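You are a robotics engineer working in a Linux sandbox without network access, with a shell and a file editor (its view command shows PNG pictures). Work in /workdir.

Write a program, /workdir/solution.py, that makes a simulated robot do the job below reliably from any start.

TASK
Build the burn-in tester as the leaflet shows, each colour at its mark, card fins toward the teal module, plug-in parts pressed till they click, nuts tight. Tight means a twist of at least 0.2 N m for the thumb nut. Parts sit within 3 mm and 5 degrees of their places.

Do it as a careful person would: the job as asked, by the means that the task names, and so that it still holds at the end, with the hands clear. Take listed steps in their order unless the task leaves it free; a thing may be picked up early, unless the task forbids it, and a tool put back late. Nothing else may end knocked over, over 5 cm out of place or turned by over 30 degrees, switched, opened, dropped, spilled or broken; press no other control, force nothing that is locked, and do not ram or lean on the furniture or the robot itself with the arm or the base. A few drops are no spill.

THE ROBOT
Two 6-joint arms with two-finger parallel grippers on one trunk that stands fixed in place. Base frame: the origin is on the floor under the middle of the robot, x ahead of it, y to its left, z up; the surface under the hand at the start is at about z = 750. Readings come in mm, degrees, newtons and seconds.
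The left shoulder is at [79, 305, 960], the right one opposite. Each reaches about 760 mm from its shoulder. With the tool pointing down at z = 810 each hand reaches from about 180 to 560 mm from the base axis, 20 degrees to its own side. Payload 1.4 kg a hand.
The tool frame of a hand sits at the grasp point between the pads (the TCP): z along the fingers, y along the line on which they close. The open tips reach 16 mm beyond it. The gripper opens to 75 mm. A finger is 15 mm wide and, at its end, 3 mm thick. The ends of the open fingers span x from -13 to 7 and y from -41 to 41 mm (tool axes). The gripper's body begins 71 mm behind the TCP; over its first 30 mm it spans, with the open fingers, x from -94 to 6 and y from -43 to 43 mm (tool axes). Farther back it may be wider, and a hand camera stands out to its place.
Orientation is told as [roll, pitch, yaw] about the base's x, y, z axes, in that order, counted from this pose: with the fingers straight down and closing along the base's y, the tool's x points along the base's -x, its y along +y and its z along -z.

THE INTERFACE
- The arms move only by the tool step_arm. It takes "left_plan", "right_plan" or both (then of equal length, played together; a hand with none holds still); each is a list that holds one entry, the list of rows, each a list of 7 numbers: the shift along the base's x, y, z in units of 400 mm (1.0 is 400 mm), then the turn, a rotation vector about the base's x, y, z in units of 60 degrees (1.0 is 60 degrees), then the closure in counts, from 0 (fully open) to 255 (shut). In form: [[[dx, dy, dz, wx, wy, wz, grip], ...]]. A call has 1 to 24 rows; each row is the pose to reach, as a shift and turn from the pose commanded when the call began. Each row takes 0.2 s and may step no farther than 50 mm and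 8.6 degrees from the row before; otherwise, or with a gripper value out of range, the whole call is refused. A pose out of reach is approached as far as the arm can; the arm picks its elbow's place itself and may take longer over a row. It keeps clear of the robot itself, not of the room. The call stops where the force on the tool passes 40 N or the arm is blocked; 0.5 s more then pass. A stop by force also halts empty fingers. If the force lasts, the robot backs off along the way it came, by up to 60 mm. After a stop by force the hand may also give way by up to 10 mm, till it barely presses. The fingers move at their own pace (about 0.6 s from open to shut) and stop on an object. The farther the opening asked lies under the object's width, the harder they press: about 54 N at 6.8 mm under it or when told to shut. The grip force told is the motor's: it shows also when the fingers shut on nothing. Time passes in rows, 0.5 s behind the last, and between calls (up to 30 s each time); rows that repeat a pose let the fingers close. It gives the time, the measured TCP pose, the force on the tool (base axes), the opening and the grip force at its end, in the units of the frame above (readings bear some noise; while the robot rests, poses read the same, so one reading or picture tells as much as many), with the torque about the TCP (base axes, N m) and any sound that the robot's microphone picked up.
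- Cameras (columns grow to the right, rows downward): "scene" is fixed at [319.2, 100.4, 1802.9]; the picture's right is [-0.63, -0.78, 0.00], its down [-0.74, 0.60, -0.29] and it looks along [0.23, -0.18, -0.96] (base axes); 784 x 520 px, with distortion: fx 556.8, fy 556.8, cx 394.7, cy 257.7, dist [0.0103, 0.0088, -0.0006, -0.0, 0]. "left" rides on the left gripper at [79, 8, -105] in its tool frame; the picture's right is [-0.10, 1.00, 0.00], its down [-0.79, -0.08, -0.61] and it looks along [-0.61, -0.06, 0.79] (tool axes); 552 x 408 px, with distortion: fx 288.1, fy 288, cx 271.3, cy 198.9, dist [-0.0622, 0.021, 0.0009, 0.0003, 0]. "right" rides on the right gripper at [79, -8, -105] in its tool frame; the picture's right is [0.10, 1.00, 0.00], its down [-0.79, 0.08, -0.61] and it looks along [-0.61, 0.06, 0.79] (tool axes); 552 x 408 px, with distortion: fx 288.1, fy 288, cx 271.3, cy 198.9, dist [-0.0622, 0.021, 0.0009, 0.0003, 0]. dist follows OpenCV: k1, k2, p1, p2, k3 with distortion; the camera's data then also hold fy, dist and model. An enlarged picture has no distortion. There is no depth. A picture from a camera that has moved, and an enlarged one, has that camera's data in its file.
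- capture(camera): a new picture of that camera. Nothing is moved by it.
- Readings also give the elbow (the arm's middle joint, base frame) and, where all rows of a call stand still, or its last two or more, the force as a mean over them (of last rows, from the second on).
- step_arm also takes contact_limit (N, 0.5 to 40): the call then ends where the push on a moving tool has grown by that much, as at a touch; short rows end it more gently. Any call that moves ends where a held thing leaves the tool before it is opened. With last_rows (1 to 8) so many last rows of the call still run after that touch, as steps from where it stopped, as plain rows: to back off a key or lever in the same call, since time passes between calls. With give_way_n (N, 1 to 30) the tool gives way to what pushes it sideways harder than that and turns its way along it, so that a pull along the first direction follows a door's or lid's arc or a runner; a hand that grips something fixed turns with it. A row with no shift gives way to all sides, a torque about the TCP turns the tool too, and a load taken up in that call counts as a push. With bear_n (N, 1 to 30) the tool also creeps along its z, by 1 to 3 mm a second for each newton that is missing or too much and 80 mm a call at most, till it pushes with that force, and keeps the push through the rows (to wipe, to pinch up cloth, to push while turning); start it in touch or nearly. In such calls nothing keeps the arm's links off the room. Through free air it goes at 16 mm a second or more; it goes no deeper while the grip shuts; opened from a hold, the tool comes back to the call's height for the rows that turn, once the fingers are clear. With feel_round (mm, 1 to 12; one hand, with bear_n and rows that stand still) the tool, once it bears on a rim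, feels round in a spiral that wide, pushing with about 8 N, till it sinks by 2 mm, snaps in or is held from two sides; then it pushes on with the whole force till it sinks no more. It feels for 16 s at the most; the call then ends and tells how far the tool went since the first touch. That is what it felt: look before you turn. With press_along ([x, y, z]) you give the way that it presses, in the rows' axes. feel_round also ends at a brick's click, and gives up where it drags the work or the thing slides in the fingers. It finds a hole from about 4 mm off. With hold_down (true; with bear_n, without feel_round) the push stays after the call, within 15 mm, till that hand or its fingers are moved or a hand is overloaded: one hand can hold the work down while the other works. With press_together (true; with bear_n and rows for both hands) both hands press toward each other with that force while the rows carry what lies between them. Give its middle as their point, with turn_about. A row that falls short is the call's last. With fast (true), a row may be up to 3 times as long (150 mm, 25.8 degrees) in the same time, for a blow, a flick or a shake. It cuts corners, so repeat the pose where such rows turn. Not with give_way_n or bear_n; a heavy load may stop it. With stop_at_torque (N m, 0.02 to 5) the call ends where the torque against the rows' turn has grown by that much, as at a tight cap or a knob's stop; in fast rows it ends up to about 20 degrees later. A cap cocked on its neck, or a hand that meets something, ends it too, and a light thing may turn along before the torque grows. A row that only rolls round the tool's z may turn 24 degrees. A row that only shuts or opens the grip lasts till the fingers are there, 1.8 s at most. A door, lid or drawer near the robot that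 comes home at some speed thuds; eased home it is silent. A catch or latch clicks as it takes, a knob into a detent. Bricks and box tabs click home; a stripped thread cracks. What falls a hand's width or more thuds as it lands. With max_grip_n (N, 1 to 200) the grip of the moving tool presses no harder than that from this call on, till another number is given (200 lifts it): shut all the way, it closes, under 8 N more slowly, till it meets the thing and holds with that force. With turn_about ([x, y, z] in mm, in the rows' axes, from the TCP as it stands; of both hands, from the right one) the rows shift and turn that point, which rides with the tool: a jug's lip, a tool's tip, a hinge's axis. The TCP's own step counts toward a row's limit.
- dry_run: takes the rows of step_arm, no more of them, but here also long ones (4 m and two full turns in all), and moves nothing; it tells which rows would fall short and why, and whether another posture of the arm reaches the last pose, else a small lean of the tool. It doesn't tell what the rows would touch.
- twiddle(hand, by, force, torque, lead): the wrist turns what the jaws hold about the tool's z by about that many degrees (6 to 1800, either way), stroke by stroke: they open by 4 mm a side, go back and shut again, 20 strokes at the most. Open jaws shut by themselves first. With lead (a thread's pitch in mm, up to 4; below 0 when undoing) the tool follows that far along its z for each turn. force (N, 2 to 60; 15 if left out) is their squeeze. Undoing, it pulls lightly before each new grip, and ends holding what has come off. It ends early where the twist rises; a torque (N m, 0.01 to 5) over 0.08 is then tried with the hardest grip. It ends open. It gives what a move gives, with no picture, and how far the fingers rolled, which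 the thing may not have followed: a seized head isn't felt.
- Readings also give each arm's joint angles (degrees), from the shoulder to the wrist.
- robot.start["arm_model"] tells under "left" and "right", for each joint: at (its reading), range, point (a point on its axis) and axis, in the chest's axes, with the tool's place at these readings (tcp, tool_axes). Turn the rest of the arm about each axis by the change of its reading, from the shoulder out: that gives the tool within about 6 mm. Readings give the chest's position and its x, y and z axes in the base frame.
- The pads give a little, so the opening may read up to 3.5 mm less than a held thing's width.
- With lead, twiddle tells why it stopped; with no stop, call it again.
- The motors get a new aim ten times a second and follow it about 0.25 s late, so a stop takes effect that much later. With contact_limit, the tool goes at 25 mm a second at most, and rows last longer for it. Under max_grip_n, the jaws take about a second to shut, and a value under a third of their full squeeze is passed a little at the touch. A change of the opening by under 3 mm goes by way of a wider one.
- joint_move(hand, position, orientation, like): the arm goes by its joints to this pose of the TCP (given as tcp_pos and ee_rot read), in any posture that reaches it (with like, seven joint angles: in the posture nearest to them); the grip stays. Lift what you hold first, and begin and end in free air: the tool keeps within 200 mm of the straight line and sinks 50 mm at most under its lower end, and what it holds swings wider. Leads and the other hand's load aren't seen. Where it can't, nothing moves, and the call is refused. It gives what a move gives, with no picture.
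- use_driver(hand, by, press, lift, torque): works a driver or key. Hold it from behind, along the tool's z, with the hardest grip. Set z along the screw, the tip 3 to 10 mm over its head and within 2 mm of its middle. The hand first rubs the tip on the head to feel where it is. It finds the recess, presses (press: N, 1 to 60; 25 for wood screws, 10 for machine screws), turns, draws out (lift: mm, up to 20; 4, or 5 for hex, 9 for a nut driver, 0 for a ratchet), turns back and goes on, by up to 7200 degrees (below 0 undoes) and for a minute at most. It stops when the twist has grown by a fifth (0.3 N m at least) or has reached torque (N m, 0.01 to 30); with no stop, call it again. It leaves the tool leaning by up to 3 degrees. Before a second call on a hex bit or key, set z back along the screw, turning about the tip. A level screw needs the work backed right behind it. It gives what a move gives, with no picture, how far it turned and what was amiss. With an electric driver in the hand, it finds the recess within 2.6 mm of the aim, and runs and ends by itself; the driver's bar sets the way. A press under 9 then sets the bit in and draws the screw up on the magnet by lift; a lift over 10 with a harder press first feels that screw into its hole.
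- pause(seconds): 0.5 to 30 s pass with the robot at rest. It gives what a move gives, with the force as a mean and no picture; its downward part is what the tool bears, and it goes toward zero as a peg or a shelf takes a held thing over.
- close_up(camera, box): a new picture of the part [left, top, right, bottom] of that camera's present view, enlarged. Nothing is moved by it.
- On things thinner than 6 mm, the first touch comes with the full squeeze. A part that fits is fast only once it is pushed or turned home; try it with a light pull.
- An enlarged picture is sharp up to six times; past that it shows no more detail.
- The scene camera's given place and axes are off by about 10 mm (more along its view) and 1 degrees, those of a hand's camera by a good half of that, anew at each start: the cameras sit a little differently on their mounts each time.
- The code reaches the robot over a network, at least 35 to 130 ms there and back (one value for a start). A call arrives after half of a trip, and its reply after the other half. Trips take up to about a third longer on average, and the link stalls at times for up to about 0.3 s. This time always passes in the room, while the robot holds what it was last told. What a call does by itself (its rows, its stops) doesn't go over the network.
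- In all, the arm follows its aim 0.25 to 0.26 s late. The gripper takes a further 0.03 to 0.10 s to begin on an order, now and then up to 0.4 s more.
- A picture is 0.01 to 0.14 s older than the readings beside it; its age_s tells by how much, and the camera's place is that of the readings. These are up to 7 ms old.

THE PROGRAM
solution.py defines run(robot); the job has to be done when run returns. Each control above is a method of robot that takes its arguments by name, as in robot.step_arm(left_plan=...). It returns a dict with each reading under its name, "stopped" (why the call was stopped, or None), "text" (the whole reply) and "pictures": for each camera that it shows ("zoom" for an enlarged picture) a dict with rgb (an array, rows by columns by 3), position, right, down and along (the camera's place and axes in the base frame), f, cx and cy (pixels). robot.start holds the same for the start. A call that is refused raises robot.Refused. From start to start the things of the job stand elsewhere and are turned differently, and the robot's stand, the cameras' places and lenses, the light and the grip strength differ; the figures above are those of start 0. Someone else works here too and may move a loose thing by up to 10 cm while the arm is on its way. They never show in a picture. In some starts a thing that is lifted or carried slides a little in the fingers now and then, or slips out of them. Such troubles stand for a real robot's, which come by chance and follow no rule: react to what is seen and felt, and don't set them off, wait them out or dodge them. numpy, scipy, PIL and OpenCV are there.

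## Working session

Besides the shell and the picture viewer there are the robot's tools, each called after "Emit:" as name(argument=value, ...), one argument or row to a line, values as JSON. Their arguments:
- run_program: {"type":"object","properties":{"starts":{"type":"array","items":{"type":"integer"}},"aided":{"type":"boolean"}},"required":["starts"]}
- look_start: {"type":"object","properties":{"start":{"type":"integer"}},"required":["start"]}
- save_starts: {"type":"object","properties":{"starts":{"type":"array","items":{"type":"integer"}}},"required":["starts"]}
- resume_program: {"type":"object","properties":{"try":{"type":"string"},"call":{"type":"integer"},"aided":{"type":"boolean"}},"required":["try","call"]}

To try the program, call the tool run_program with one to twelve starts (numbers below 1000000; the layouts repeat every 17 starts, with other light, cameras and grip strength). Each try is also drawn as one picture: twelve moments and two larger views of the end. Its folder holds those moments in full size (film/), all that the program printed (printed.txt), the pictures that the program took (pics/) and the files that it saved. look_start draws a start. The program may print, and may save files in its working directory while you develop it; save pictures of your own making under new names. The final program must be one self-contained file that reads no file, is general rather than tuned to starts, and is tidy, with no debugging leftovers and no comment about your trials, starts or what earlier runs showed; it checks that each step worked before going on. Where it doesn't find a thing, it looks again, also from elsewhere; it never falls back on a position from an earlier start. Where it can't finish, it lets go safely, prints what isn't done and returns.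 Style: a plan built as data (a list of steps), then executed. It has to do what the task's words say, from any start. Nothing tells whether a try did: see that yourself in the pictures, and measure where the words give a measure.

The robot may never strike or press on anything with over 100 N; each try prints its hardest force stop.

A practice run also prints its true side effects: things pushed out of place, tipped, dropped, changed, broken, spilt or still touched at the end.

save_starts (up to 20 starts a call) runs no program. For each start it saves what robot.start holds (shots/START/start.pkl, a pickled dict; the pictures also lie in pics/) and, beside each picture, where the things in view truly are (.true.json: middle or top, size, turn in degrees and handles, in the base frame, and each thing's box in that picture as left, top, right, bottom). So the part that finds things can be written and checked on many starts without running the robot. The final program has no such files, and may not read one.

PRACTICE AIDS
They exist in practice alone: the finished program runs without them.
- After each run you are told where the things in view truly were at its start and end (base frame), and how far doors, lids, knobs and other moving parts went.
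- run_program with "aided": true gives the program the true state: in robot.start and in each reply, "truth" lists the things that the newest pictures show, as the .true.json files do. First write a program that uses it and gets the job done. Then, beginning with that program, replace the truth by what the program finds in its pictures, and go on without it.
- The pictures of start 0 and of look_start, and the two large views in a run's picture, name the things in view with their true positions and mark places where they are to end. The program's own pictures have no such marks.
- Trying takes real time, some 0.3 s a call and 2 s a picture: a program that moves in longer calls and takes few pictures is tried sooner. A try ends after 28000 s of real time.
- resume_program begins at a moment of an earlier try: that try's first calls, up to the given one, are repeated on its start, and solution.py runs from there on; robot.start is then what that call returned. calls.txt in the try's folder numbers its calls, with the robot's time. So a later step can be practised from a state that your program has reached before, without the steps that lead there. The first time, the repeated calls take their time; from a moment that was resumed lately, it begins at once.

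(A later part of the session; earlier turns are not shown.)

Emit:
run_program(
  starts=[1031,1032,1033,1034,1035,1036,1037,1038,1039,1040,1041,1042],
  aided=true,
)

```text
start 1031: the program ran to its end; ended at 358 s after 204 calls; force stops 0; side effects: none; picture: runs/045_start1031/film.png
truly, at the start (base frame, mm): retaining bar middle [655.0, -404.0, 766.0], turned -81.0 degrees; fan cartridge middle [691.0, 224.0, 784.0], turned -110.0 degrees; fan cartridge middle [658.0, 134.0, 784.0], turned -110.0 degrees; plug-in relay middle [579.0, -401.0, 767.0], turned -77.0 degrees; plug-in relay middle [522.0, -491.0, 767.0], turned -99.0 degrees; power module middle [645.0, -278.0, 763.0], turned -88.0 degrees; network module middle [568.0, -265.0, 763.0], turned -83.0 degrees; red computer card middle [495.0, 191.0, 786.0], turned -106.0 degrees; yellow computer card middle [477.0, 129.0, 786.0], turned -106.0 degrees; green computer card middle [512.0, 253.0, 786.0], turned -106.0 degrees; white computer card middle [486.0, 160.0, 786.0], turned -106.0 degrees; orange computer card middle [503.0, 222.0, 786.0], turned -106.0 degrees; purple blade fuse middle [435.0, -200.0, 764.0], turned -89.0 degrees; orange blade fuse middle [435.0, -164.0, 764.0], turned -89.0 degrees; orange blade fuse middle [435.0, -236.0, 764.0], turned -89.0 degrees; purple blade fuse middle [436.0, -308.0, 764.0], turned -89.0 degrees
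truly, at the end (base frame, mm): retaining bar middle [655.0, -404.0, 766.0], turned -81.0 degrees; fan cartridge middle [691.0, 224.0, 784.0], turned -110.0 degrees; fan cartridge middle [658.0, 134.0, 784.0], turned -110.0 degrees; plug-in relay middle [579.0, -401.0, 767.0], turned -77.0 degrees; plug-in relay middle [522.0, -491.0, 767.0], turned -99.0 degrees; power module middle [645.0, -278.0, 763.0], turned -88.0 degrees; network module middle [568.0, -265.0, 763.0], turned -83.0 degrees; red computer card middle [495.0, 191.0, 786.0], turned -106.0 degrees; yellow computer card middle [477.0, 129.0, 786.0], turned -106.0 degrees; green computer card middle [512.0, 253.0, 786.0], turned -106.0 degrees; white computer card middle [486.0, 160.0, 786.0], turned -106.0 degrees; orange computer card middle [503.0, 222.0, 786.0], turned -106.0 degrees; purple blade fuse middle [421.0, -227.0, 764.0], turned -82.0 degrees; orange blade fuse middle [416.0, -191.0, 764.0], turned -82.0 degrees; orange blade fuse middle [427.0, -263.0, 764.0], turned -82.0 degrees; purple blade fuse middle [436.0, -334.0, 764.0], turned -82.0 degrees
fit nut 2 of 2: the nut slipped out of the fingers
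done

start 1032: the program ran to its end; ended at 326 s after 192 calls; force stops 0; side effects: none; picture: runs/045_start1032/film.png
truly, at the start (base frame, mm): retaining bar middle [650.0, -400.0, 766.0], turned -96.0 degrees; fan cartridge middle [663.0, 245.0, 784.0], turned -101.0 degrees; fan cartridge middle [645.0, 151.0, 784.0], turned -101.0 degrees; plug-in relay middle [585.0, -418.0, 767.0], turned -110.0 degrees; plug-in relay middle [492.0, -456.0, 767.0], turned -105.0 degrees; power module middle [569.0, -352.0, 763.0], turned -87.0 degrees; network module middle [574.0, -280.0, 763.0], turned -94.0 degrees; red computer card middle [492.0, 169.0, 786.0], turned -86.0 degrees; yellow computer card middle [496.0, 105.0, 786.0], turned -86.0 degrees; green computer card middle [488.0, 233.0, 786.0], turned -86.0 degrees; white computer card middle [494.0, 137.0, 786.0], turned -86.0 degrees; orange computer card middle [490.0, 201.0, 786.0], turned -86.0 degrees; purple blade fuse middle [375.0, -318.0, 764.0], turned -64.0 degrees; orange blade fuse middle [359.0, -286.0, 764.0], turned -64.0 degrees; orange blade fuse middle [391.0, -351.0, 764.0], turned -64.0 degrees; purple blade fuse middle [423.0, -415.0, 764.0], turned -64.0 degrees
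truly, at the end (base frame, mm): retaining bar middle [650.0, -400.0, 766.0], turned -96.0 degrees; fan cartridge middle [663.0, 245.0, 784.0], turned -101.0 degrees; fan cartridge middle [645.0, 151.0, 784.0], turned -101.0 degrees; plug-in relay middle [585.0, -418.0, 767.0], turned -110.0 degrees; plug-in relay middle [492.0, -456.0, 767.0], turned -105.0 degrees; power module middle [569.0, -352.0, 763.0], turned -87.0 degrees; network module middle [574.0, -280.0, 763.0], turned -94.0 degrees; red computer card middle [492.0, 169.0, 786.0], turned -86.0 degrees; yellow computer card middle [496.0, 105.0, 786.0], turned -86.0 degrees; green computer card middle [488.0, 233.0, 786.0], turned -86.0 degrees; white computer card middle [494.0, 137.0, 786.0], turned -86.0 degrees; orange computer card middle [490.0, 201.0, 786.0], turned -86.0 degrees; purple blade fuse middle [375.0, -318.0, 764.0], turned -64.0 degrees; orange blade fuse middle [359.0, -286.0, 764.0], turned -64.0 degrees; orange blade fuse middle [391.0, -351.0, 764.0], turned -64.0 degrees; purple blade fuse middle [423.0, -415.0, 764.0], turned -64.0 degrees
fit nut 2 of 2: the nut slipped out of the fingers
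done

start 1033: the program ran to its end; ended at 310 s after 185 calls; force stops 0; side effects: none; picture: runs/045_start1033/film.png
truly, at the start (base frame, mm): retaining bar middle [651.0, -389.0, 766.0], turned -92.0 degrees; fan cartridge middle [671.0, 203.0, 784.0], turned -122.0 degrees; fan cartridge middle [620.0, 122.0, 784.0], turned -122.0 degrees; plug-in relay middle [506.0, -331.0, 767.0], turned -100.0 degrees; plug-in relay middle [553.0, -455.0, 767.0], turned -107.0 degrees; power module middle [561.0, -333.0, 763.0], turned -88.0 degrees; network module middle [584.0, -271.0, 763.0], turned -100.0 degrees; red computer card middle [472.0, 171.0, 786.0], turned -110.0 degrees; yellow computer card middle [450.0, 110.0, 786.0], turned -110.0 degrees; green computer card middle [494.0, 231.0, 786.0], turned -110.0 degrees; white computer card middle [461.0, 141.0, 786.0], turned -110.0 degrees; orange computer card middle [483.0, 201.0, 786.0], turned -110.0 degrees; purple blade fuse middle [452.0, -314.0, 764.0], turned -85.0 degrees; orange blade fuse middle [449.0, -278.0, 764.0], turned -85.0 degrees; orange blade fuse middle [455.0, -350.0, 764.0], turned -85.0 degrees; purple blade fuse middle [460.0, -421.0, 764.0], turned -85.0 degrees
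truly, at the end (base frame, mm): retaining bar middle [651.0, -389.0, 766.0], turned -92.0 degrees; fan cartridge middle [671.0, 203.0, 784.0], turned -122.0 degrees; fan cartridge middle [620.0, 122.0, 784.0], turned -122.0 degrees; plug-in relay middle [506.0, -331.0, 767.0], turned -100.0 degrees; plug-in relay middle [553.0, -455.0, 767.0], turned -107.0 degrees; power module middle [561.0, -333.0, 763.0], turned -88.0 degrees; network module middle [584.0, -271.0, 763.0], turned -100.0 degrees; red computer card middle [472.0, 171.0, 786.0], turned -110.0 degrees; yellow computer card middle [450.0, 110.0, 786.0], turned -110.0 degrees; green computer card middle [494.0, 231.0, 786.0], turned -110.0 degrees; white computer card middle [461.0, 141.0, 786.0], turned -110.0 degrees; orange computer card middle [483.0, 201.0, 786.0], turned -110.0 degrees; purple blade fuse middle [452.0, -314.0, 764.0], turned -85.0 degrees; orange blade fuse middle [449.0, -278.0, 764.0], turned -85.0 degrees; orange blade fuse middle [455.0, -350.0, 764.0], turned -85.0 degrees; purple blade fuse middle [460.0, -421.0, 764.0], turned -85.0 degrees
fit nut 2 of 2: the nut slipped out of the fingers
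done

start 1034: the program ran to its end; ended at 557 s after 294 calls; force stops 0; side effects: none; picture: runs/045_start1034/film.png
truly, at the start (base frame, mm): retaining bar middle [659.0, -374.0, 766.0], turned -83.0 degrees; fan cartridge middle [683.0, 207.0, 784.0], turned -99.0 degrees; fan cartridge middle [668.0, 112.0, 784.0], turned -99.0 degrees; plug-in relay middle [534.0, -411.0, 767.0], turned -123.0 degrees; plug-in relay middle [524.0, -511.0, 767.0], turned -76.0 degrees; power module middle [558.0, -339.0, 763.0], turned -80.0 degrees; network module middle [589.0, -282.0, 763.0], turned -93.0 degrees; red computer card middle [483.0, 186.0, 786.0], turned -127.0 degrees; yellow computer card middle [444.0, 135.0, 786.0], turned -127.0 degrees; green computer card middle [521.0, 237.0, 786.0], turned -127.0 degrees; white computer card middle [463.0, 161.0, 786.0], turned -127.0 degrees; orange computer card middle [502.0, 212.0, 786.0], turned -127.0 degrees; purple blade fuse middle [436.0, -320.0, 764.0], turned -110.0 degrees; orange blade fuse middle [448.0, -286.0, 764.0], turned -110.0 degrees; orange blade fuse middle [424.0, -354.0, 764.0], turned -110.0 degrees; purple blade fuse middle [399.0, -422.0, 764.0], turned -110.0 degrees
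truly, at the end (base frame, mm): retaining bar middle [659.0, -374.0, 766.0], turned -83.0 degrees; fan cartridge middle [683.0, 207.0, 784.0], turned -99.0 degrees; fan cartridge middle [668.0, 112.0, 784.0], turned -99.0 degrees; plug-in relay middle [534.0, -411.0, 767.0], turned -123.0 degrees; plug-in relay middle [524.0, -511.0, 767.0], turned -76.0 degrees; power module middle [558.0, -339.0, 763.0], turned -80.0 degrees; network module middle [589.0, -282.0, 763.0], turned -93.0 degrees; red computer card middle [483.0, 186.0, 786.0], turned -127.0 degrees; yellow computer card middle [444.0, 135.0, 786.0], turned -127.0 degrees; green computer card middle [521.0, 237.0, 786.0], turned -127.0 degrees; white computer card middle [463.0, 161.0, 786.0], turned -127.0 degrees; orange computer card middle [502.0, 212.0, 786.0], turned -127.0 degrees; purple blade fuse middle [436.0, -320.0, 764.0], turned -110.0 degrees; orange blade fuse middle [448.0, -286.0, 764.0], turned -110.0 degrees; orange blade fuse middle [424.0, -354.0, 764.0], turned -110.0 degrees; purple blade fuse middle [399.0, -422.0, 764.0], turned -110.0 degrees
fit nut 2 of 2: the nut slipped out of the fingers
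fit nut 2 of 2: the right arm was stopped on its way
done

start 1035: the program ran to its end; ended at 350 s after 213 calls; force stops 0; side effects: none; picture: runs/045_start1035/film.png
truly, at the start (base frame, mm): retaining bar middle [656.0, -364.0, 766.0], turned -79.0 degrees; fan cartridge middle [614.0, 248.0, 784.0], turned -78.0 degrees; fan cartridge middle [634.0, 154.0, 784.0], turned -78.0 degrees; plug-in relay middle [569.0, -401.0, 767.0], turned -79.0 degrees; plug-in relay middle [659.0, -487.0, 767.0], turned -80.0 degrees; power module middle [555.0, -351.0, 763.0], turned -84.0 degrees; network module middle [578.0, -291.0, 763.0], turned -89.0 degrees; red computer card middle [504.0, 173.0, 786.0], turned -74.0 degrees; yellow computer card middle [521.0, 111.0, 786.0], turned -74.0 degrees; green computer card middle [486.0, 234.0, 786.0], turned -74.0 degrees; white computer card middle [512.0, 142.0, 786.0], turned -74.0 degrees; orange computer card middle [495.0, 203.0, 786.0], turned -74.0 degrees; purple blade fuse middle [449.0, -350.0, 764.0], turned -119.0 degrees; orange blade fuse middle [466.0, -319.0, 764.0], turned -119.0 degrees; orange blade fuse middle [431.0, -381.0, 764.0], turned -119.0 degrees; purple blade fuse middle [396.0, -444.0, 764.0], turned -119.0 degrees
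truly, at the end (base frame, mm): retaining bar middle [656.0, -364.0, 766.0], turned -79.0 degrees; fan cartridge middle [614.0, 248.0, 784.0], turned -78.0 degrees; fan cartridge middle [634.0, 154.0, 784.0], turned -78.0 degrees; plug-in relay middle [569.0, -401.0, 767.0], turned -79.0 degrees; plug-in relay middle [659.0, -487.0, 767.0], turned -80.0 degrees; power module middle [555.0, -351.0, 763.0], turned -84.0 degrees; network module middle [578.0, -291.0, 763.0], turned -89.0 degrees; red computer card middle [504.0, 173.0, 786.0], turned -74.0 degrees; yellow computer card middle [521.0, 111.0, 786.0], turned -74.0 degrees; green computer card middle [486.0, 234.0, 786.0], turned -74.0 degrees; white computer card middle [512.0, 142.0, 786.0], turned -74.0 degrees; orange computer card middle [495.0, 203.0, 786.0], turned -74.0 degrees; purple blade fuse middle [449.0, -350.0, 764.0], turned -119.0 degrees; orange blade fuse middle [466.0, -319.0, 764.0], turned -119.0 degrees; orange blade fuse middle [431.0, -381.0, 764.0], turned -119.0 degrees; purple blade fuse middle [396.0, -444.0, 764.0], turned -119.0 degrees
fit nut 2 of 2: the nut slipped out of the fingers
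done

start 1036: the program ran to its end; ended at 443 s after 268 calls; force stops 0; side effects: none; picture: runs/045_start1036/film.png
truly, at the start (base frame, mm): retaining bar middle [672.0, -398.0, 766.0], turned -91.0 degrees; fan cartridge middle [634.0, 212.0, 784.0], turned -73.0 degrees; fan cartridge middle [662.0, 120.0, 784.0], turned -73.0 degrees; plug-in relay middle [625.0, -386.0, 767.0], turned -97.0 degrees; plug-in relay middle [570.0, -466.0, 767.0], turned -100.0 degrees; power module middle [561.0, -354.0, 763.0], turned -99.0 degrees; network module middle [568.0, -265.0, 763.0], turned -90.0 degrees; red computer card middle [516.0, 184.0, 786.0], turned -86.0 degrees; yellow computer card middle [520.0, 120.0, 786.0], turned -86.0 degrees; green computer card middle [511.0, 248.0, 786.0], turned -86.0 degrees; white computer card middle [518.0, 152.0, 786.0], turned -86.0 degrees; orange computer card middle [514.0, 216.0, 786.0], turned -86.0 degrees; purple blade fuse middle [474.0, -318.0, 764.0], turned -97.0 degrees; orange blade fuse middle [479.0, -282.0, 764.0], turned -97.0 degrees; orange blade fuse middle [470.0, -354.0, 764.0], turned -97.0 degrees; purple blade fuse middle [461.0, -425.0, 764.0], turned -97.0 degrees
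truly, at the end (base frame, mm): retaining bar middle [672.0, -398.0, 766.0], turned -91.0 degrees; fan cartridge middle [634.0, 212.0, 784.0], turned -73.0 degrees; fan cartridge middle [662.0, 120.0, 784.0], turned -73.0 degrees; plug-in relay middle [625.0, -386.0, 767.0], turned -97.0 degrees; plug-in relay middle [570.0, -466.0, 767.0], turned -100.0 degrees; power module middle [561.0, -354.0, 763.0], turned -99.0 degrees; network module middle [568.0, -265.0, 763.0], turned -90.0 degrees; red computer card middle [516.0, 184.0, 786.0], turned -86.0 degrees; yellow computer card middle [520.0, 120.0, 786.0], turned -86.0 degrees; green computer card middle [511.0, 248.0, 786.0], turned -86.0 degrees; white computer card middle [518.0, 152.0, 786.0], turned -86.0 degrees; orange computer card middle [514.0, 216.0, 786.0], turned -86.0 degrees; purple blade fuse middle [474.0, -318.0, 764.0], turned -97.0 degrees; orange blade fuse middle [479.0, -282.0, 764.0], turned -97.0 degrees; orange blade fuse middle [470.0, -354.0, 764.0], turned -97.0 degrees; purple blade fuse middle [461.0, -425.0, 764.0], turned -97.0 degrees
fit nut 2 of 2: the nut is not where it was
fit nut 2 of 2: the nut slipped out of the fingers
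fit nut 2 of 2: the nut has moved
fit nut 2 of 2: the nut has moved
done

start 1037: the program ran to its end; ended at 340 s after 195 calls; force stops 0; side effects: none; picture: runs/045_start1037/film.png
truly, at the start (base frame, mm): retaining bar middle [696.0, -336.0, 766.0], turned -83.0 degrees; fan cartridge middle [590.0, 283.0, 784.0], turned -56.0 degrees; fan cartridge middle [643.0, 203.0, 784.0], turned -56.0 degrees; plug-in relay middle [554.0, -280.0, 767.0], turned -127.0 degrees; plug-in relay middle [562.0, -387.0, 767.0], turned -125.0 degrees; power module middle [614.0, -304.0, 763.0], turned -98.0 degrees; network module middle [619.0, -240.0, 763.0], turned -76.0 degrees; red computer card middle [474.0, 170.0, 786.0], turned -90.0 degrees; yellow computer card middle [473.0, 106.0, 786.0], turned -90.0 degrees; green computer card middle [474.0, 234.0, 786.0], turned -90.0 degrees; white computer card middle [473.0, 138.0, 786.0], turned -90.0 degrees; orange computer card middle [474.0, 202.0, 786.0], turned -90.0 degrees; purple blade fuse middle [479.0, -288.0, 764.0], turned -109.0 degrees; orange blade fuse middle [491.0, -254.0, 764.0], turned -109.0 degrees; orange blade fuse middle [467.0, -322.0, 764.0], turned -109.0 degrees; purple blade fuse middle [444.0, -390.0, 764.0], turned -109.0 degrees
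truly, at the end (base frame, mm): retaining bar middle [696.0, -336.0, 766.0], turned -83.0 degrees; fan cartridge middle [590.0, 283.0, 784.0], turned -56.0 degrees; fan cartridge middle [643.0, 203.0, 784.0], turned -56.0 degrees; plug-in relay middle [554.0, -280.0, 767.0], turned -127.0 degrees; plug-in relay middle [562.0, -387.0, 767.0], turned -125.0 degrees; power module middle [614.0, -304.0, 763.0], turned -98.0 degrees; network module middle [619.0, -240.0, 763.0], turned -76.0 degrees; red computer card middle [474.0, 170.0, 786.0], turned -90.0 degrees; yellow computer card middle [473.0, 106.0, 786.0], turned -90.0 degrees; green computer card middle [474.0, 234.0, 786.0], turned -90.0 degrees; white computer card middle [473.0, 138.0, 786.0], turned -90.0 degrees; orange computer card middle [474.0, 202.0, 786.0], turned -90.0 degrees; purple blade fuse middle [479.0, -288.0, 764.0], turned -109.0 degrees; orange blade fuse middle [491.0, -254.0, 764.0], turned -109.0 degrees; orange blade fuse middle [467.0, -322.0, 764.0], turned -109.0 degrees; purple blade fuse middle [444.0, -390.0, 764.0], turned -109.0 degrees
fit nut 1 of 2: the nut slipped out of the fingers
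done

start 1038: the program ran to its end; ended at 395 s after 227 calls; force stops 0; side effects: none; picture: runs/045_start1038/film.png
truly, at the start (base frame, mm): retaining bar middle [644.0, -331.0, 766.0], turned -100.0 degrees; fan cartridge middle [572.0, 279.0, 784.0], turned -86.0 degrees; fan cartridge middle [579.0, 183.0, 784.0], turned -86.0 degrees; plug-in relay middle [466.0, -262.0, 767.0], turned -115.0 degrees; plug-in relay middle [597.0, -463.0, 767.0], turned -89.0 degrees; power module middle [573.0, -285.0, 763.0], turned -95.0 degrees; network module middle [567.0, -225.0, 763.0], turned -88.0 degrees; red computer card middle [435.0, 204.0, 786.0], turned -94.0 degrees; yellow computer card middle [430.0, 140.0, 786.0], turned -94.0 degrees; green computer card middle [439.0, 268.0, 786.0], turned -94.0 degrees; white computer card middle [432.0, 172.0, 786.0], turned -94.0 degrees; orange computer card middle [437.0, 236.0, 786.0], turned -94.0 degrees; purple blade fuse middle [395.0, -208.0, 764.0], turned -104.0 degrees; orange blade fuse middle [404.0, -173.0, 764.0], turned -104.0 degrees; orange blade fuse middle [386.0, -243.0, 764.0], turned -104.0 degrees; purple blade fuse middle [369.0, -313.0, 764.0], turned -104.0 degrees
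truly, at the end (base frame, mm): retaining bar middle [644.0, -331.0, 766.0], turned -100.0 degrees; fan cartridge middle [572.0, 279.0, 784.0], turned -86.0 degrees; fan cartridge middle [579.0, 183.0, 784.0], turned -86.0 degrees; plug-in relay middle [466.0, -262.0, 767.0], turned -115.0 degrees; plug-in relay middle [597.0, -463.0, 767.0], turned -89.0 degrees; power module middle [573.0, -285.0, 763.0], turned -95.0 degrees; network module middle [567.0, -225.0, 763.0], turned -88.0 degrees; red computer card middle [435.0, 204.0, 786.0], turned -94.0 degrees; yellow computer card middle [430.0, 140.0, 786.0], turned -94.0 degrees; green computer card middle [439.0, 268.0, 786.0], turned -94.0 degrees; white computer card middle [432.0, 172.0, 786.0], turned -94.0 degrees; orange computer card middle [437.0, 236.0, 786.0], turned -94.0 degrees; purple blade fuse middle [396.0, -220.0, 764.0], turned -103.0 degrees; orange blade fuse middle [405.0, -185.0, 764.0], turned -103.0 degrees; orange blade fuse middle [388.0, -255.0, 764.0], turned -103.0 degrees; purple blade fuse middle [371.0, -325.0, 764.0], turned -103.0 degrees
fit nut 1 of 2: the nut slipped out of the fingers
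fit nut 1 of 2: the nut is not where it was
done

start 1039: the program ran to its end; ended at 269 s after 157 calls; force stops 0; side effects: none; picture: runs/045_start1039/film.png
truly, at the start (base frame, mm): retaining bar middle [645.0, -339.0, 766.0], turned -100.0 degrees; fan cartridge middle [625.0, 235.0, 784.0], turned -57.0 degrees; fan cartridge middle [677.0, 154.0, 784.0], turned -57.0 degrees; plug-in relay middle [520.0, -374.0, 767.0], turned -67.0 degrees; plug-in relay middle [498.0, -297.0, 767.0], turned -82.0 degrees; power module middle [561.0, -308.0, 763.0], turned -87.0 degrees; network module middle [577.0, -222.0, 763.0], turned -90.0 degrees; red computer card middle [411.0, 201.0, 786.0], turned -95.0 degrees; yellow computer card middle [405.0, 138.0, 786.0], turned -95.0 degrees; green computer card middle [417.0, 265.0, 786.0], turned -95.0 degrees; white computer card middle [408.0, 169.0, 786.0], turned -95.0 degrees; orange computer card middle [414.0, 233.0, 786.0], turned -95.0 degrees; purple blade fuse middle [421.0, -207.0, 764.0], turned -89.0 degrees; orange blade fuse middle [421.0, -171.0, 764.0], turned -89.0 degrees; orange blade fuse middle [422.0, -243.0, 764.0], turned -89.0 degrees; purple blade fuse middle [422.0, -315.0, 764.0], turned -89.0 degrees
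truly, at the end (base frame, mm): retaining bar middle [645.0, -339.0, 766.0], turned -100.0 degrees; fan cartridge middle [625.0, 235.0, 784.0], turned -57.0 degrees; fan cartridge middle [677.0, 154.0, 784.0], turned -57.0 degrees; plug-in relay middle [520.0, -374.0, 767.0], turned -67.0 degrees; plug-in relay middle [498.0, -297.0, 767.0], turned -82.0 degrees; power module middle [561.0, -308.0, 763.0], turned -87.0 degrees; network module middle [577.0, -222.0, 763.0], turned -90.0 degrees; red computer card middle [411.0, 201.0, 786.0], turned -95.0 degrees; yellow computer card middle [405.0, 138.0, 786.0], turned -95.0 degrees; green computer card middle [417.0, 265.0, 786.0], turned -95.0 degrees; white computer card middle [408.0, 169.0, 786.0], turned -95.0 degrees; orange computer card middle [414.0, 233.0, 786.0], turned -95.0 degrees; purple blade fuse middle [419.0, -220.0, 764.0], turned -91.0 degrees; orange blade fuse middle [419.0, -184.0, 764.0], turned -89.0 degrees; orange blade fuse middle [419.0, -256.0, 764.0], turned -90.0 degrees; purple blade fuse middle [419.0, -328.0, 764.0], turned -89.0 degrees
done
done

start 1040: the program ran to its end; ended at 178 s after 107 calls; force stops 0; side effects: none; picture: runs/045_start1040/film.png
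truly, at the start (base frame, mm): retaining bar middle [653.0, -340.0, 766.0], turned -87.0 degrees; fan cartridge middle [693.0, 201.0, 784.0], turned -95.0 degrees; fan cartridge middle [684.0, 106.0, 784.0], turned -95.0 degrees; plug-in relay middle [545.0, -410.0, 767.0], turned -63.0 degrees; plug-in relay middle [695.0, -491.0, 767.0], turned -97.0 degrees; power module middle [582.0, -343.0, 763.0], turned -82.0 degrees; network module middle [575.0, -286.0, 763.0], turned -102.0 degrees; red computer card middle [539.0, 189.0, 786.0], turned -97.0 degrees; yellow computer card middle [531.0, 126.0, 786.0], turned -97.0 degrees; green computer card middle [546.0, 253.0, 786.0], turned -97.0 degrees; white computer card middle [535.0, 157.0, 786.0], turned -97.0 degrees; orange computer card middle [543.0, 221.0, 786.0], turned -97.0 degrees; purple blade fuse middle [455.0, -319.0, 764.0], turned -91.0 degrees; orange blade fuse middle [456.0, -283.0, 764.0], turned -91.0 degrees; orange blade fuse middle [455.0, -355.0, 764.0], turned -91.0 degrees; purple blade fuse middle [454.0, -427.0, 764.0], turned -91.0 degrees
truly, at the end (base frame, mm): retaining bar middle [653.0, -340.0, 766.0], turned -87.0 degrees; fan cartridge middle [693.0, 201.0, 784.0], turned -95.0 degrees; fan cartridge middle [684.0, 106.0, 784.0], turned -95.0 degrees; plug-in relay middle [540.0, -414.0, 760.0], turned -62.0 degrees; plug-in relay middle [695.0, -491.0, 767.0], turned -97.0 degrees; power module middle [582.0, -343.0, 763.0], turned -82.0 degrees; network module middle [575.0, -286.0, 763.0], turned -102.0 degrees; red computer card middle [539.0, 189.0, 786.0], turned -97.0 degrees; yellow computer card middle [531.0, 126.0, 786.0], turned -97.0 degrees; green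 computer card middle [546.0, 253.0, 786.0], turned -97.0 degrees; white computer card middle [535.0, 157.0, 786.0], turned -97.0 degrees; orange computer card middle [543.0, 221.0, 786.0], turned -97.0 degrees; purple blade fuse middle [455.0, -319.0, 764.0], turned -91.0 degrees; orange blade fuse middle [456.0, -283.0, 764.0], turned -91.0 degrees; orange blade fuse middle [455.0, -355.0, 764.0], turned -91.0 degrees; purple blade fuse middle [454.0, -427.0, 764.0], turned -91.0 degrees
done
done

start 1041: the program ran to its end; ended at 198 s after 124 calls; force stops 0; side effects: none; picture: runs/045_start1041/film.png
truly, at the start (base frame, mm): retaining bar middle [660.0, -299.0, 766.0], turned -94.0 degrees; fan cartridge middle [625.0, 302.0, 784.0], turned -90.0 degrees; fan cartridge middle [626.0, 206.0, 784.0], turned -90.0 degrees; plug-in relay middle [563.0, -361.0, 767.0], turned -119.0 degrees; plug-in relay middle [546.0, -426.0, 767.0], turned -118.0 degrees; power module middle [558.0, -288.0, 763.0], turned -83.0 degrees; network module middle [557.0, -223.0, 763.0], turned -86.0 degrees; red computer card middle [484.0, 206.0, 786.0], turned -82.0 degrees; yellow computer card middle [493.0, 142.0, 786.0], turned -82.0 degrees; green computer card middle [475.0, 269.0, 786.0], turned -82.0 degrees; white computer card middle [488.0, 174.0, 786.0], turned -82.0 degrees; orange computer card middle [479.0, 237.0, 786.0], turned -82.0 degrees; purple blade fuse middle [392.0, -205.0, 764.0], turned -102.0 degrees; orange blade fuse middle [399.0, -170.0, 764.0], turned -102.0 degrees; orange blade fuse middle [384.0, -240.0, 764.0], turned -102.0 degrees; purple blade fuse middle [369.0, -311.0, 764.0], turned -102.0 degrees
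truly, at the end (base frame, mm): retaining bar middle [660.0, -299.0, 766.0], turned -94.0 degrees; fan cartridge middle [625.0, 302.0, 784.0], turned -90.0 degrees; fan cartridge middle [626.0, 206.0, 784.0], turned -90.0 degrees; plug-in relay middle [563.0, -361.0, 767.0], turned -119.0 degrees; plug-in relay middle [546.0, -426.0, 767.0], turned -118.0 degrees; power module middle [558.0, -288.0, 763.0], turned -83.0 degrees; network module middle [557.0, -223.0, 763.0], turned -86.0 degrees; red computer card middle [484.0, 206.0, 786.0], turned -82.0 degrees; yellow computer card middle [493.0, 142.0, 786.0], turned -82.0 degrees; green computer card middle [475.0, 269.0, 786.0], turned -82.0 degrees; white computer card middle [488.0, 174.0, 786.0], turned -82.0 degrees; orange computer card middle [479.0, 237.0, 786.0], turned -82.0 degrees; purple blade fuse middle [392.0, -217.0, 764.0], turned -100.0 degrees; orange blade fuse middle [399.0, -181.0, 764.0], turned -102.0 degrees; orange blade fuse middle [385.0, -252.0, 764.0], turned -100.0 degrees; purple blade fuse middle [371.0, -323.0, 764.0], turned -101.0 degrees
done
done

start 1042: the program ran to its end; ended at 187 s after 111 calls; force stops 0; side effects: none; picture: runs/045_start1042/film.png
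truly, at the start (base frame, mm): retaining bar middle [644.0, -344.0, 766.0], turned -93.0 degrees; fan cartridge middle [566.0, 256.0, 784.0], turned -60.0 degrees; fan cartridge middle [613.0, 172.0, 784.0], turned -60.0 degrees; plug-in relay middle [563.0, -358.0, 767.0], turned -92.0 degrees; plug-in relay middle [553.0, -451.0, 767.0], turned -50.0 degrees; power module middle [568.0, -285.0, 763.0], turned -89.0 degrees; network module middle [557.0, -220.0, 763.0], turned -94.0 degrees; red computer card middle [407.0, 193.0, 786.0], turned -124.0 degrees; yellow computer card middle [372.0, 140.0, 786.0], turned -124.0 degrees; green computer card middle [443.0, 247.0, 786.0], turned -124.0 degrees; white computer card middle [390.0, 167.0, 786.0], turned -124.0 degrees; orange computer card middle [425.0, 220.0, 786.0], turned -124.0 degrees; purple blade fuse middle [368.0, -256.0, 764.0], turned -65.0 degrees; orange blade fuse middle [353.0, -223.0, 764.0], turned -65.0 degrees; orange blade fuse middle [383.0, -288.0, 764.0], turned -65.0 degrees; purple blade fuse middle [413.0, -354.0, 764.0], turned -65.0 degrees
truly, at the end (base frame, mm): retaining bar middle [644.0, -344.0, 766.0], turned -93.0 degrees; fan cartridge middle [566.0, 256.0, 784.0], turned -60.0 degrees; fan cartridge middle [613.0, 172.0, 784.0], turned -60.0 degrees; plug-in relay middle [563.0, -358.0, 767.0], turned -92.0 degrees; plug-in relay middle [553.0, -451.0, 767.0], turned -50.0 degrees; power module middle [568.0, -285.0, 763.0], turned -89.0 degrees; network module middle [557.0, -220.0, 763.0], turned -94.0 degrees; red computer card middle [407.0, 193.0, 786.0], turned -124.0 degrees; yellow computer card middle [372.0, 140.0, 786.0], turned -124.0 degrees;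 green computer card middle [443.0, 247.0, 786.0], turned -124.0 degrees; white computer card middle [390.0, 167.0, 786.0], turned -124.0 degrees; orange computer card middle [425.0, 220.0, 786.0], turned -124.0 degrees; purple blade fuse middle [368.0, -256.0, 764.0], turned -65.0 degrees; orange blade fuse middle [353.0, -223.0, 764.0], turned -65.0 degrees; orange blade fuse middle [383.0, -288.0, 764.0], turned -65.0 degrees; thumb nut middle [400.0, -127.0, 851.0], turned -133.0 degrees
done
the nut is not where it was
done
```

```bash
cd /workdir; for s in 1039 1040 1041 1042; do echo == $s; grep -E "INTO|RAKE|on top|raked|SETUP|TROUBLE|FOUND|ringed|== " runs/045_start$s/log.txt | cut -c1-200; done; for s in 1034 1036 1038; do echo == $s; grep -E "DROP|TROUBLE|FOUND|ringed|== |STEP 2|hops" runs/045_start$s/log.txt | cut -c1-200; done
```

```text
== 1039
 462 INTO ('right', 50) [350.0 -317.0 12.6 -69.3 69.3 69.3]
 527 INTO None None
 545 == stage nut right 52 -10 [350.0 -280.0 0.0 0.0 0.0 75.0]
 598 ==  nut right 24.50 0 6.00
 603   ringed 0.08 0.99 0.89
== 1040
 349 INTO None None
 372 == stage nut right 48 0 [380.0 -310.0 0.0 0.0 0.0 0.0]
 411 ==  nut right 24.50 0 6.00
 416   ringed 0.17 1.00 0.90
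== 1041
 395 INTO None None
 416 == stage nut right 49 0 [440.0 -310.0 0.0 0.0 0.0 0.0]
 467 ==  nut right 24.50 0 6.00
 473   ringed 0.19 1.00 0.90
== 1042
 348 INTO ('right', 51) [470.0 -273.0 12.6 69.3 69.3 -69.3]
 367 SETUP TROUBLE the nut is not where it was
 390 == stage nut right 51 0 [320.0 -310.0 0.0 0.0 0.0 -60.0]
 437 ==  nut right 24.50 0 6.00
 443   ringed 0.06 1.00 0.90
== 1034
 131 #### STEP 2 find the parts
 369 #### STEP 21 fit nut 2 of 2
 381 == stage nut right 52 0 [350.0 -310.0 0.0 0.0 0.0 45.0]
 406 DROP at row 7
 414 TROUBLE fit nut 2 of 2 the nut slipped out of the fingers
 528   ringed 0.59 1.00 0.78
 528   ringed 0.56 -1.00 0.77
 528  FOUND nut 3.13 [609.5 -341.0 759.2] [0.0 0.0 -1.0]
 544 == stage nut right -158 0 [350.0 -310.0 14.1 173.9 46.6 0.0]
 555   ringed 0.59 -1.00 0.69
 588 == stage nut right -130 0 [321.8 -256.8 12.6 -80.2 61.5 80.2]
 599 TROUBLE fit nut 2 of 2 the right arm was stopped on its way
 682   ringed 0.27 -1.00 0.95
 682   ringed 0.46 -1.00 0.95
 682  FOUND nut 3.55 [347.5 -311.1 759.1] [-0.0 -0.0 -1.0]
 696 == stage nut right 162 0 [350.0 -310.0 14.1 155.9 -90.0 -0.0]
 703   ringed 0.72 -1.00 0.99
 739 == stage nut right -130 0 [321.8 -256.8 12.6 -80.2 61.5 80.2]
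 775 == stage nut left -36 0 [290.0 110.0 0.0 -0.0 -0.0 -120.0]
 821 ==  nut right 24.50 0 6.00
 831   ringed 0.21 1.00 0.89
 956  hops 2
 958 #### STEP 23 fit nut 1 of 2
 962 == stage nut right 50 0 [290.0 110.0 0.0 0.0 0.0 45.0]
 985 ==  nut left 24.50 0 6.00
1024  hops 0
== 1036
 140 #### STEP 2 find the parts
 345 #### STEP 21 fit nut 2 of 2
 357 == stage nut right 47 0 [380.0 -310.0 0.0 0.0 0.0 0.0]
 374 TROUBLE fit nut 2 of 2 the nut is not where it was
 458 == stage nut right 30 0 [380.0 -310.0 0.0 0.0 0.0 0.0]
 491 ==  nut right 24.50 0 6.00
 504 DROP at row 5
 507 TROUBLE fit nut 2 of 2 the nut slipped out of the fingers
 592  FOUND nut 3.31 [389.2 -281.4 764.3] [0.5 -0.0 -0.9]
 608 == stage nut right -180 0 [380.0 -310.0 14.1 173.9 46.6 0.0]
 617 TROUBLE fit nut 2 of 2 the nut has moved
 692   ringed 0.04 -0.95 0.95
 692   ringed 0.06 0.95 0.95
 692  FOUND nut 3.36 [391.2 -280.3 757.4] [0.3 -0.0 0.9]
 697 ==  nut right 24.50 0 9.35
 700   ringed 0.08 1.00 0.71
 700 TROUBLE fit nut 2 of 2 the nut has moved
 758   ringed 0.04 1.00 0.96
 758   ringed 0.06 1.00 0.95
 758  FOUND nut 3.44 [390.5 -279.4 757.0] [0.0 -0.0 1.0]
 765 ==  nut right 24.50 0 6.00
 770   ringed 0.15 1.00 0.91
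 831  hops 0
 834 #### STEP 23 fit nut 1 of 2
 839 == stage nut right 50 0 [380.0 140.0 0.0 0.0 0.0 0.0]
 875 ==  nut left 24.50 0 6.00
 920  hops 0
== 1038
 109 #### STEP 2 find the parts
 364 #### STEP 21 fit nut 2 of 2
 382 == stage nut right 45 0 [440.0 -340.0 0.0 0.0 0.0 0.0]
 424 ==  nut right 24.50 0 6.00
 492  hops 0
 495 #### STEP 23 fit nut 1 of 2
 513 == stage nut right 45 0 [320.0 170.0 0.0 0.0 0.0 60.0]
 538 DROP at row 2
 541 TROUBLE fit nut 1 of 2 the nut slipped out of the fingers
 620  FOUND nut 3.22 [710.6 -128.9 759.8] [-0.0 0.0 1.0]
 639 == stage nut right 47 0 [320.0 170.0 0.0 -0.0 -0.0 -120.0]
 654 TROUBLE fit nut 1 of 2 the nut is not where it was
 727  FOUND nut 3.30 [710.9 -128.5 759.3] [-0.0 -0.0 1.0]
 746 == stage nut right 47 0 [320.0 170.0 0.0 0.0 0.0 60.0]
 771 ==  nut left 24.50 0 6.00
 779   ringed 0.08 1.00 0.89
 824  hops 0
```

View /workdir/runs/045_start1040/film.png

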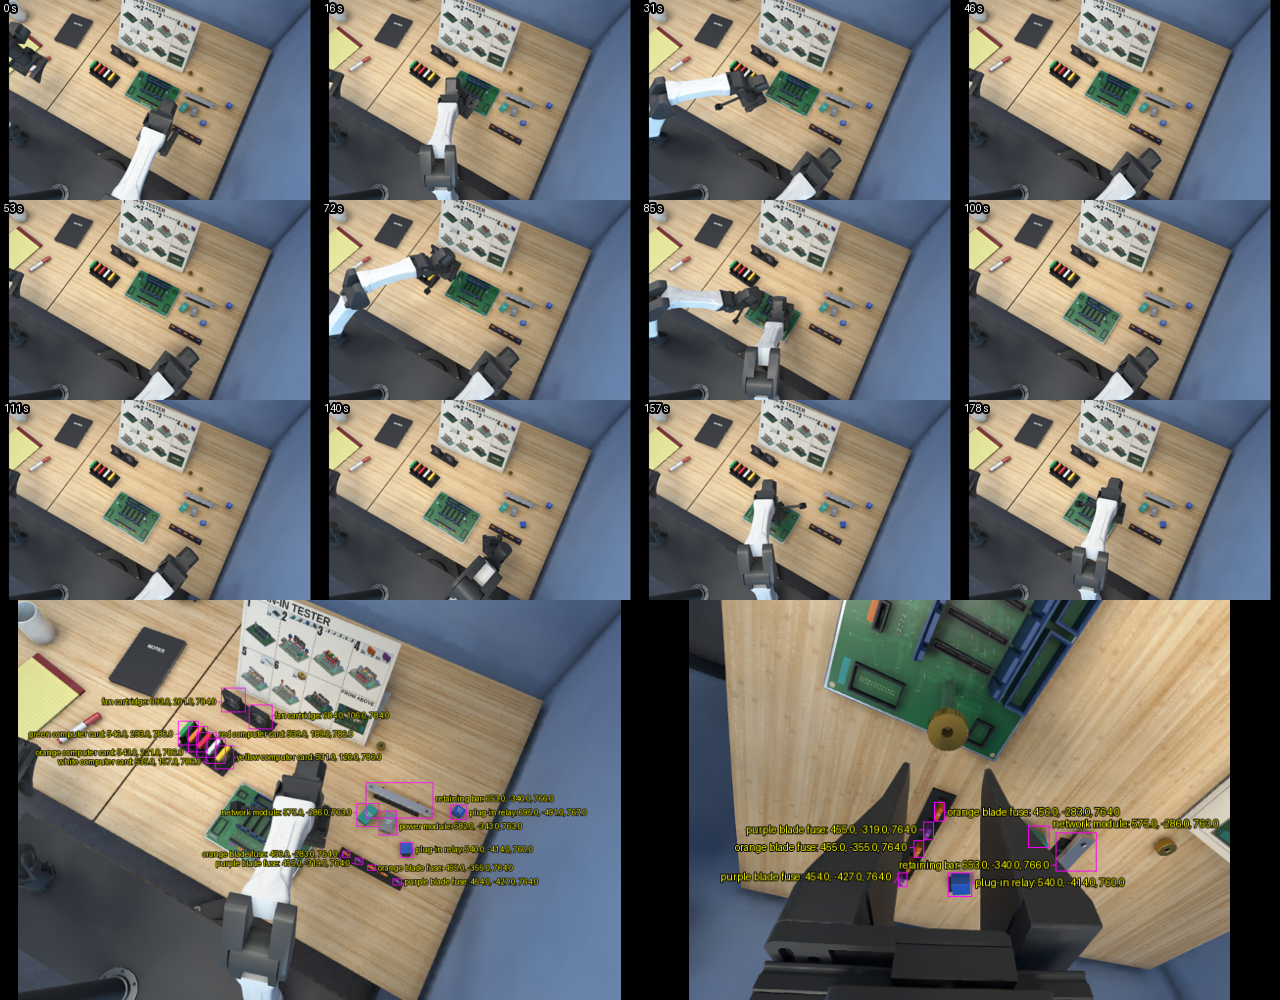

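```bash
cd /workdir; grep -n "stopped\|blocked\|reach" runs/045_start1034/trace.txt | cut -c1-420 | head; echo; sed -n '/INTO/,/hops/p' runs/045_start1040/log.txt | cut -c1-160 | head -20; awk 'NR>=66 && NR<=84' runs/045_start1040/trace.txt | cut -c1-330; for s in 1031 1032 1033 1035 1037; do grep FOUND runs/045_start$s/log.txt; done
```

```text
120:120 step_arm {'right_plan': '10 rows to [-28.2, -13.6, -22.5, 13.5, -24.9, -0.8, 124.1]'} -> t223.3 [302.5, -338.5, 856.9] [1.5, -51.1, 28.4] F[-1.2, 3.9, 2.0] T[0.02, 0.19, -0.05] g38.9/0.0 right hand out of reach, approached as far as the arm can: row 9 (row 9: the arm would meet the robot's body; short by 30.0 mm and 0.0 degrees)
121:121 step_arm {'right_plan': '5 rows to [0.1, 1.9, -60.2, 0.4, 0.2, 0.4, 124.1]'} -> t224.8 [303.7, -336.5, 849.1] [2.1, -51.3, 28.6] F[-1.4, 1.1, 0.1] T[0.0, -0.07, 0.03] g38.9/0.0 right hand out of reach, approached as far as the arm can: row 4 (row 4: the arm would meet the robot's body; short by 24.0 mm and 0.0 degrees)
125:125 step_arm {'right_plan': '5 rows to [-34.9, -21.9, 39.4, -0.1, -1.1, -0.3, 124.1]'} -> t228.9 [303.6, -336.6, 849.0] [2.1, -51.3, 28.6] F[-0.7, -0.2, 2.1] T[-0.02, 0.02, -0.04] g38.9/0.0 right hand out of reach, approached as far as the arm can: row 1 (row 1: the arm would meet the robot's body; short by 12.0 mm and 1.0 degrees)

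 349 INTO None None
 349 #### STEP 21 fit nut 2 of 2
 350 CHECKPOINT 21 71
 372 == stage nut right 48 0 [380.0 -310.0 0.0 0.0 0.0 0.0]
 382   miss right [1.6 -0.6 0.5 -0.3 -0.1 -0.0] [-0.4 -0.3 -0.5 0.0 0.3 -0.1]
 385 inspect nut right 0.78 100 [0.7 -0.8 1.3 -0.3 -0.6 -1.5]
 386   miss right [-0.0 -0.1 0.4 0.2 -0.3 0.0] [0.6 -0.6 -0.2 -0.1 0.2 -0.1]
 388   miss right [0.2 0.9 0.8 -0.1 -0.1 0.1] [0.6 -0.7 -0.0 -0.0 0.0 -0.1]
 389   miss right [-2.3 -0.1 -3.6 0.1 0.3 0.2] [0.7 -0.1 0.5 -0.1 -0.0 -0.1]
 389  at [2.3 0.1 3.5 -0.1 -0.3 -0.2] [7.1 -1.1 -1.7]
 390   miss right [1.4 -1.1 3.3 0.2 -0.2 -0.2] [-0.7 -0.2 -1.6 -0.0 0.2 0.1]
 391   miss right [-0.0 0.4 -0.6 -0.2 -0.0 0.1] [0.1 -0.9 0.3 0.1 0.1 -0.1]
 393  gripped [0.5 0.1 0.9 0.1 0.3 -0.1] 24.30
 395  lifted 24.30
 400   miss right [1.9 -1.1 1.8 -0.1 -0.5 -0.2] [0.1 -0.7 -0.0 -0.0 0.0 -0.0]
 404  set down [-1.1 -1.7 0.3 0.2 -0.1 -0.2] [-2.3 1.6 -0.7] 24.30
 411   miss right [-1.1 1.4 0.2 -0.3 0.3 0.2] [1.2 -1.3 1.0 -0.1 -0.3 -0.1]
 411 ==  nut right 24.50 0 6.00
 414   miss right [0.2 0.6 -0.7 0.3 0.3 0.3] [0.6 -0.5 1.2 -0.2 -0.1 -0.0]
 416 inspect nut right 0.95 104 [2.2 2.6 -1.1 -1.3 -4.3 -1.1]
66 close_up {'camera': 'scene', 'box': [416, 247, 546, 333]} -> 
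67 close_up {'camera': 'scene', 'box': [389, 234, 520, 321]} -> 
68 close_up {'camera': 'scene', 'box': [507, 230, 637, 317]} -> 
69 close_up {'camera': 'scene', 'box': [432, 188, 562, 275]} -> 
70 close_up {'camera': 'scene', 'box': [439, 276, 570, 363]} -> 
71 close_up {'camera': 'scene', 'box': [405, 147, 536, 234]} -> 
72 step_arm {'right_plan': '19 rows to [464.4, 23.1, -157.2, 8.2, -46.6, 38.8, 124.1]'} -> t124.1 [670.4, -342.2, 808.3] [-4.6, -49.6, 33.5] F[2.8, -0.9, 1.9] T[-0.02, 0.09, 0.04] g38.8/0.1 
73 close_up {'camera': 'right', 'box': [171, 51, 355, 187]} -> 
74 step_arm {'right_plan': '3 rows to [18.2, 7.9, -12.9, -0.1, 0.0, -2.2, 124.1]'} -> t125.5 [688.4, -333.0, 793.4] [-4.9, -49.3, 32.2] F[-3.0, -0.4, 1.8] T[0.02, 0.02, 0.06] g38.8/0.1 
75 step_arm {'right_plan': '2 rows to [6.5, 3.7, -6.4, 0.1, -0.2, 0.0, 124.1]'} -> t126.5 [694.8, -330.3, 786.3] [-4.7, -49.7, 32.0] F[-7.0, 1.0, -0.4] T[0.0, -0.05, 0.03] g38.8/0.1 
76 step_arm {'right_plan': '3 rows to [13.1, 8.0, -12.8, -0.0, -0.1, 0.0, 124.1]'} -> t127.7 [710.4, -321.8, 777.5] [-5.2, -50.0, 32.2] F[7.1, -1.1, -1.7] T[-0.03, 0.01, 0.07] g38.8/0.1 
77 step_arm {'right_plan': '2 rows to [-4.0, -0.8, 0.7, 0.2, 0.1, 0.5, 124.1]'} -> t128.7 [704.1, -322.3, 773.3] [-4.9, -49.5, 32.4] F[-2.9, 0.0, 1.1] T[0.03, -0.03, 0.02] g38.8/0.1 
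78 step_arm {'right_plan': '1 rows to [3.4, 0.6, -0.8, 0.1, -0.1, -0.3, 124.1]'} -> t129.4 [708.1, -322.3, 774.5] [-4.6, -49.8, 31.9] F[-6.9, 0.9, 1.4] T[-0.01, -0.05, 0.06] g38.8/0.0 
79 step_arm {'right_plan': '1 rows to [0.0, 0.0, 0.0, 0.0, 0.0, 0.0, 255.0]', 'max_grip_n': 200} -> t130.4 [708.6, -321.8, 774.8] [-4.5, -49.6, 31.8] F[-4.2, 0.1, 0.7] T[-0.02, -0.04, -0.02] g24.3/50.8 
80 step_arm {'right_plan': '4 rows to [2.4, 0.1, 36.2, -0.1, -0.5, -0.1, 255.0]'} -> t131.8 [707.3, -321.6, 799.0] [-4.0, -49.2, 31.4] F[-1.6, 0.0, -2.1] T[-0.02, -0.08, 0.01] g24.3/51.4 
81 step_arm {'right_plan': '12 rows to [-331.7, 6.8, -14.4, -0.5, 0.6, 1.8, 255.0]'} -> t135.0 [378.3, -312.5, 793.7] [-4.7, -48.9, 33.8] F[-0.2, 0.0, 2.4] T[0.03, 0.06, 0.0] g24.3/51.0 
82 step_arm {'right_plan': '8 rows to [-7.6, 0.0, -29.3, 0.2, 2.0, -0.7, 255.0]'} -> t137.3 [379.1, -315.3, 771.0] [-5.0, -49.5, 33.6] F[-2.3, 1.6, -0.7] T[-0.09, -0.04, 0.0] g24.3/51.1 
83 step_arm {'right_plan': '3 rows to [9.7, -2.6, 8.0, -0.2, -2.7, 0.2, 255.0]'} -> t138.5 [379.6, -315.3, 771.4] [-4.7, -49.5, 33.5] F[-2.1, 1.3, 0.6] T[-0.05, 0.02, -0.01] g24.3/51.3 
84 step_arm {'right_plan': '1 rows to [0.0, 0.0, 0.0, 0.0, 0.0, 0.0, 124.1]'} -> t139.8 [381.3, -316.5, 772.1] [-5.5, -49.6, 33.9] F[1.0, -0.3, -0.2] T[-0.03, -0.01, 0.01] g38.3/0.1 
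 590  FOUND nut 3.26 [707.2 -336.8 759.3] [0.0 -0.0 1.0]
 493  FOUND nut 3.23 [674.3 -281.1 758.2] [0.0 -0.0 1.0]
 517  FOUND nut 3.64 [673.2 -248.4 758.2] [-0.0 -0.0 1.0]
 527  FOUND nut 3.41 [378.7 -309.7 758.4] [-0.3 0.0 0.9]
 613  FOUND nut 3.27 [701.3 -122.3 758.0] [0.0 -0.0 1.0]
```

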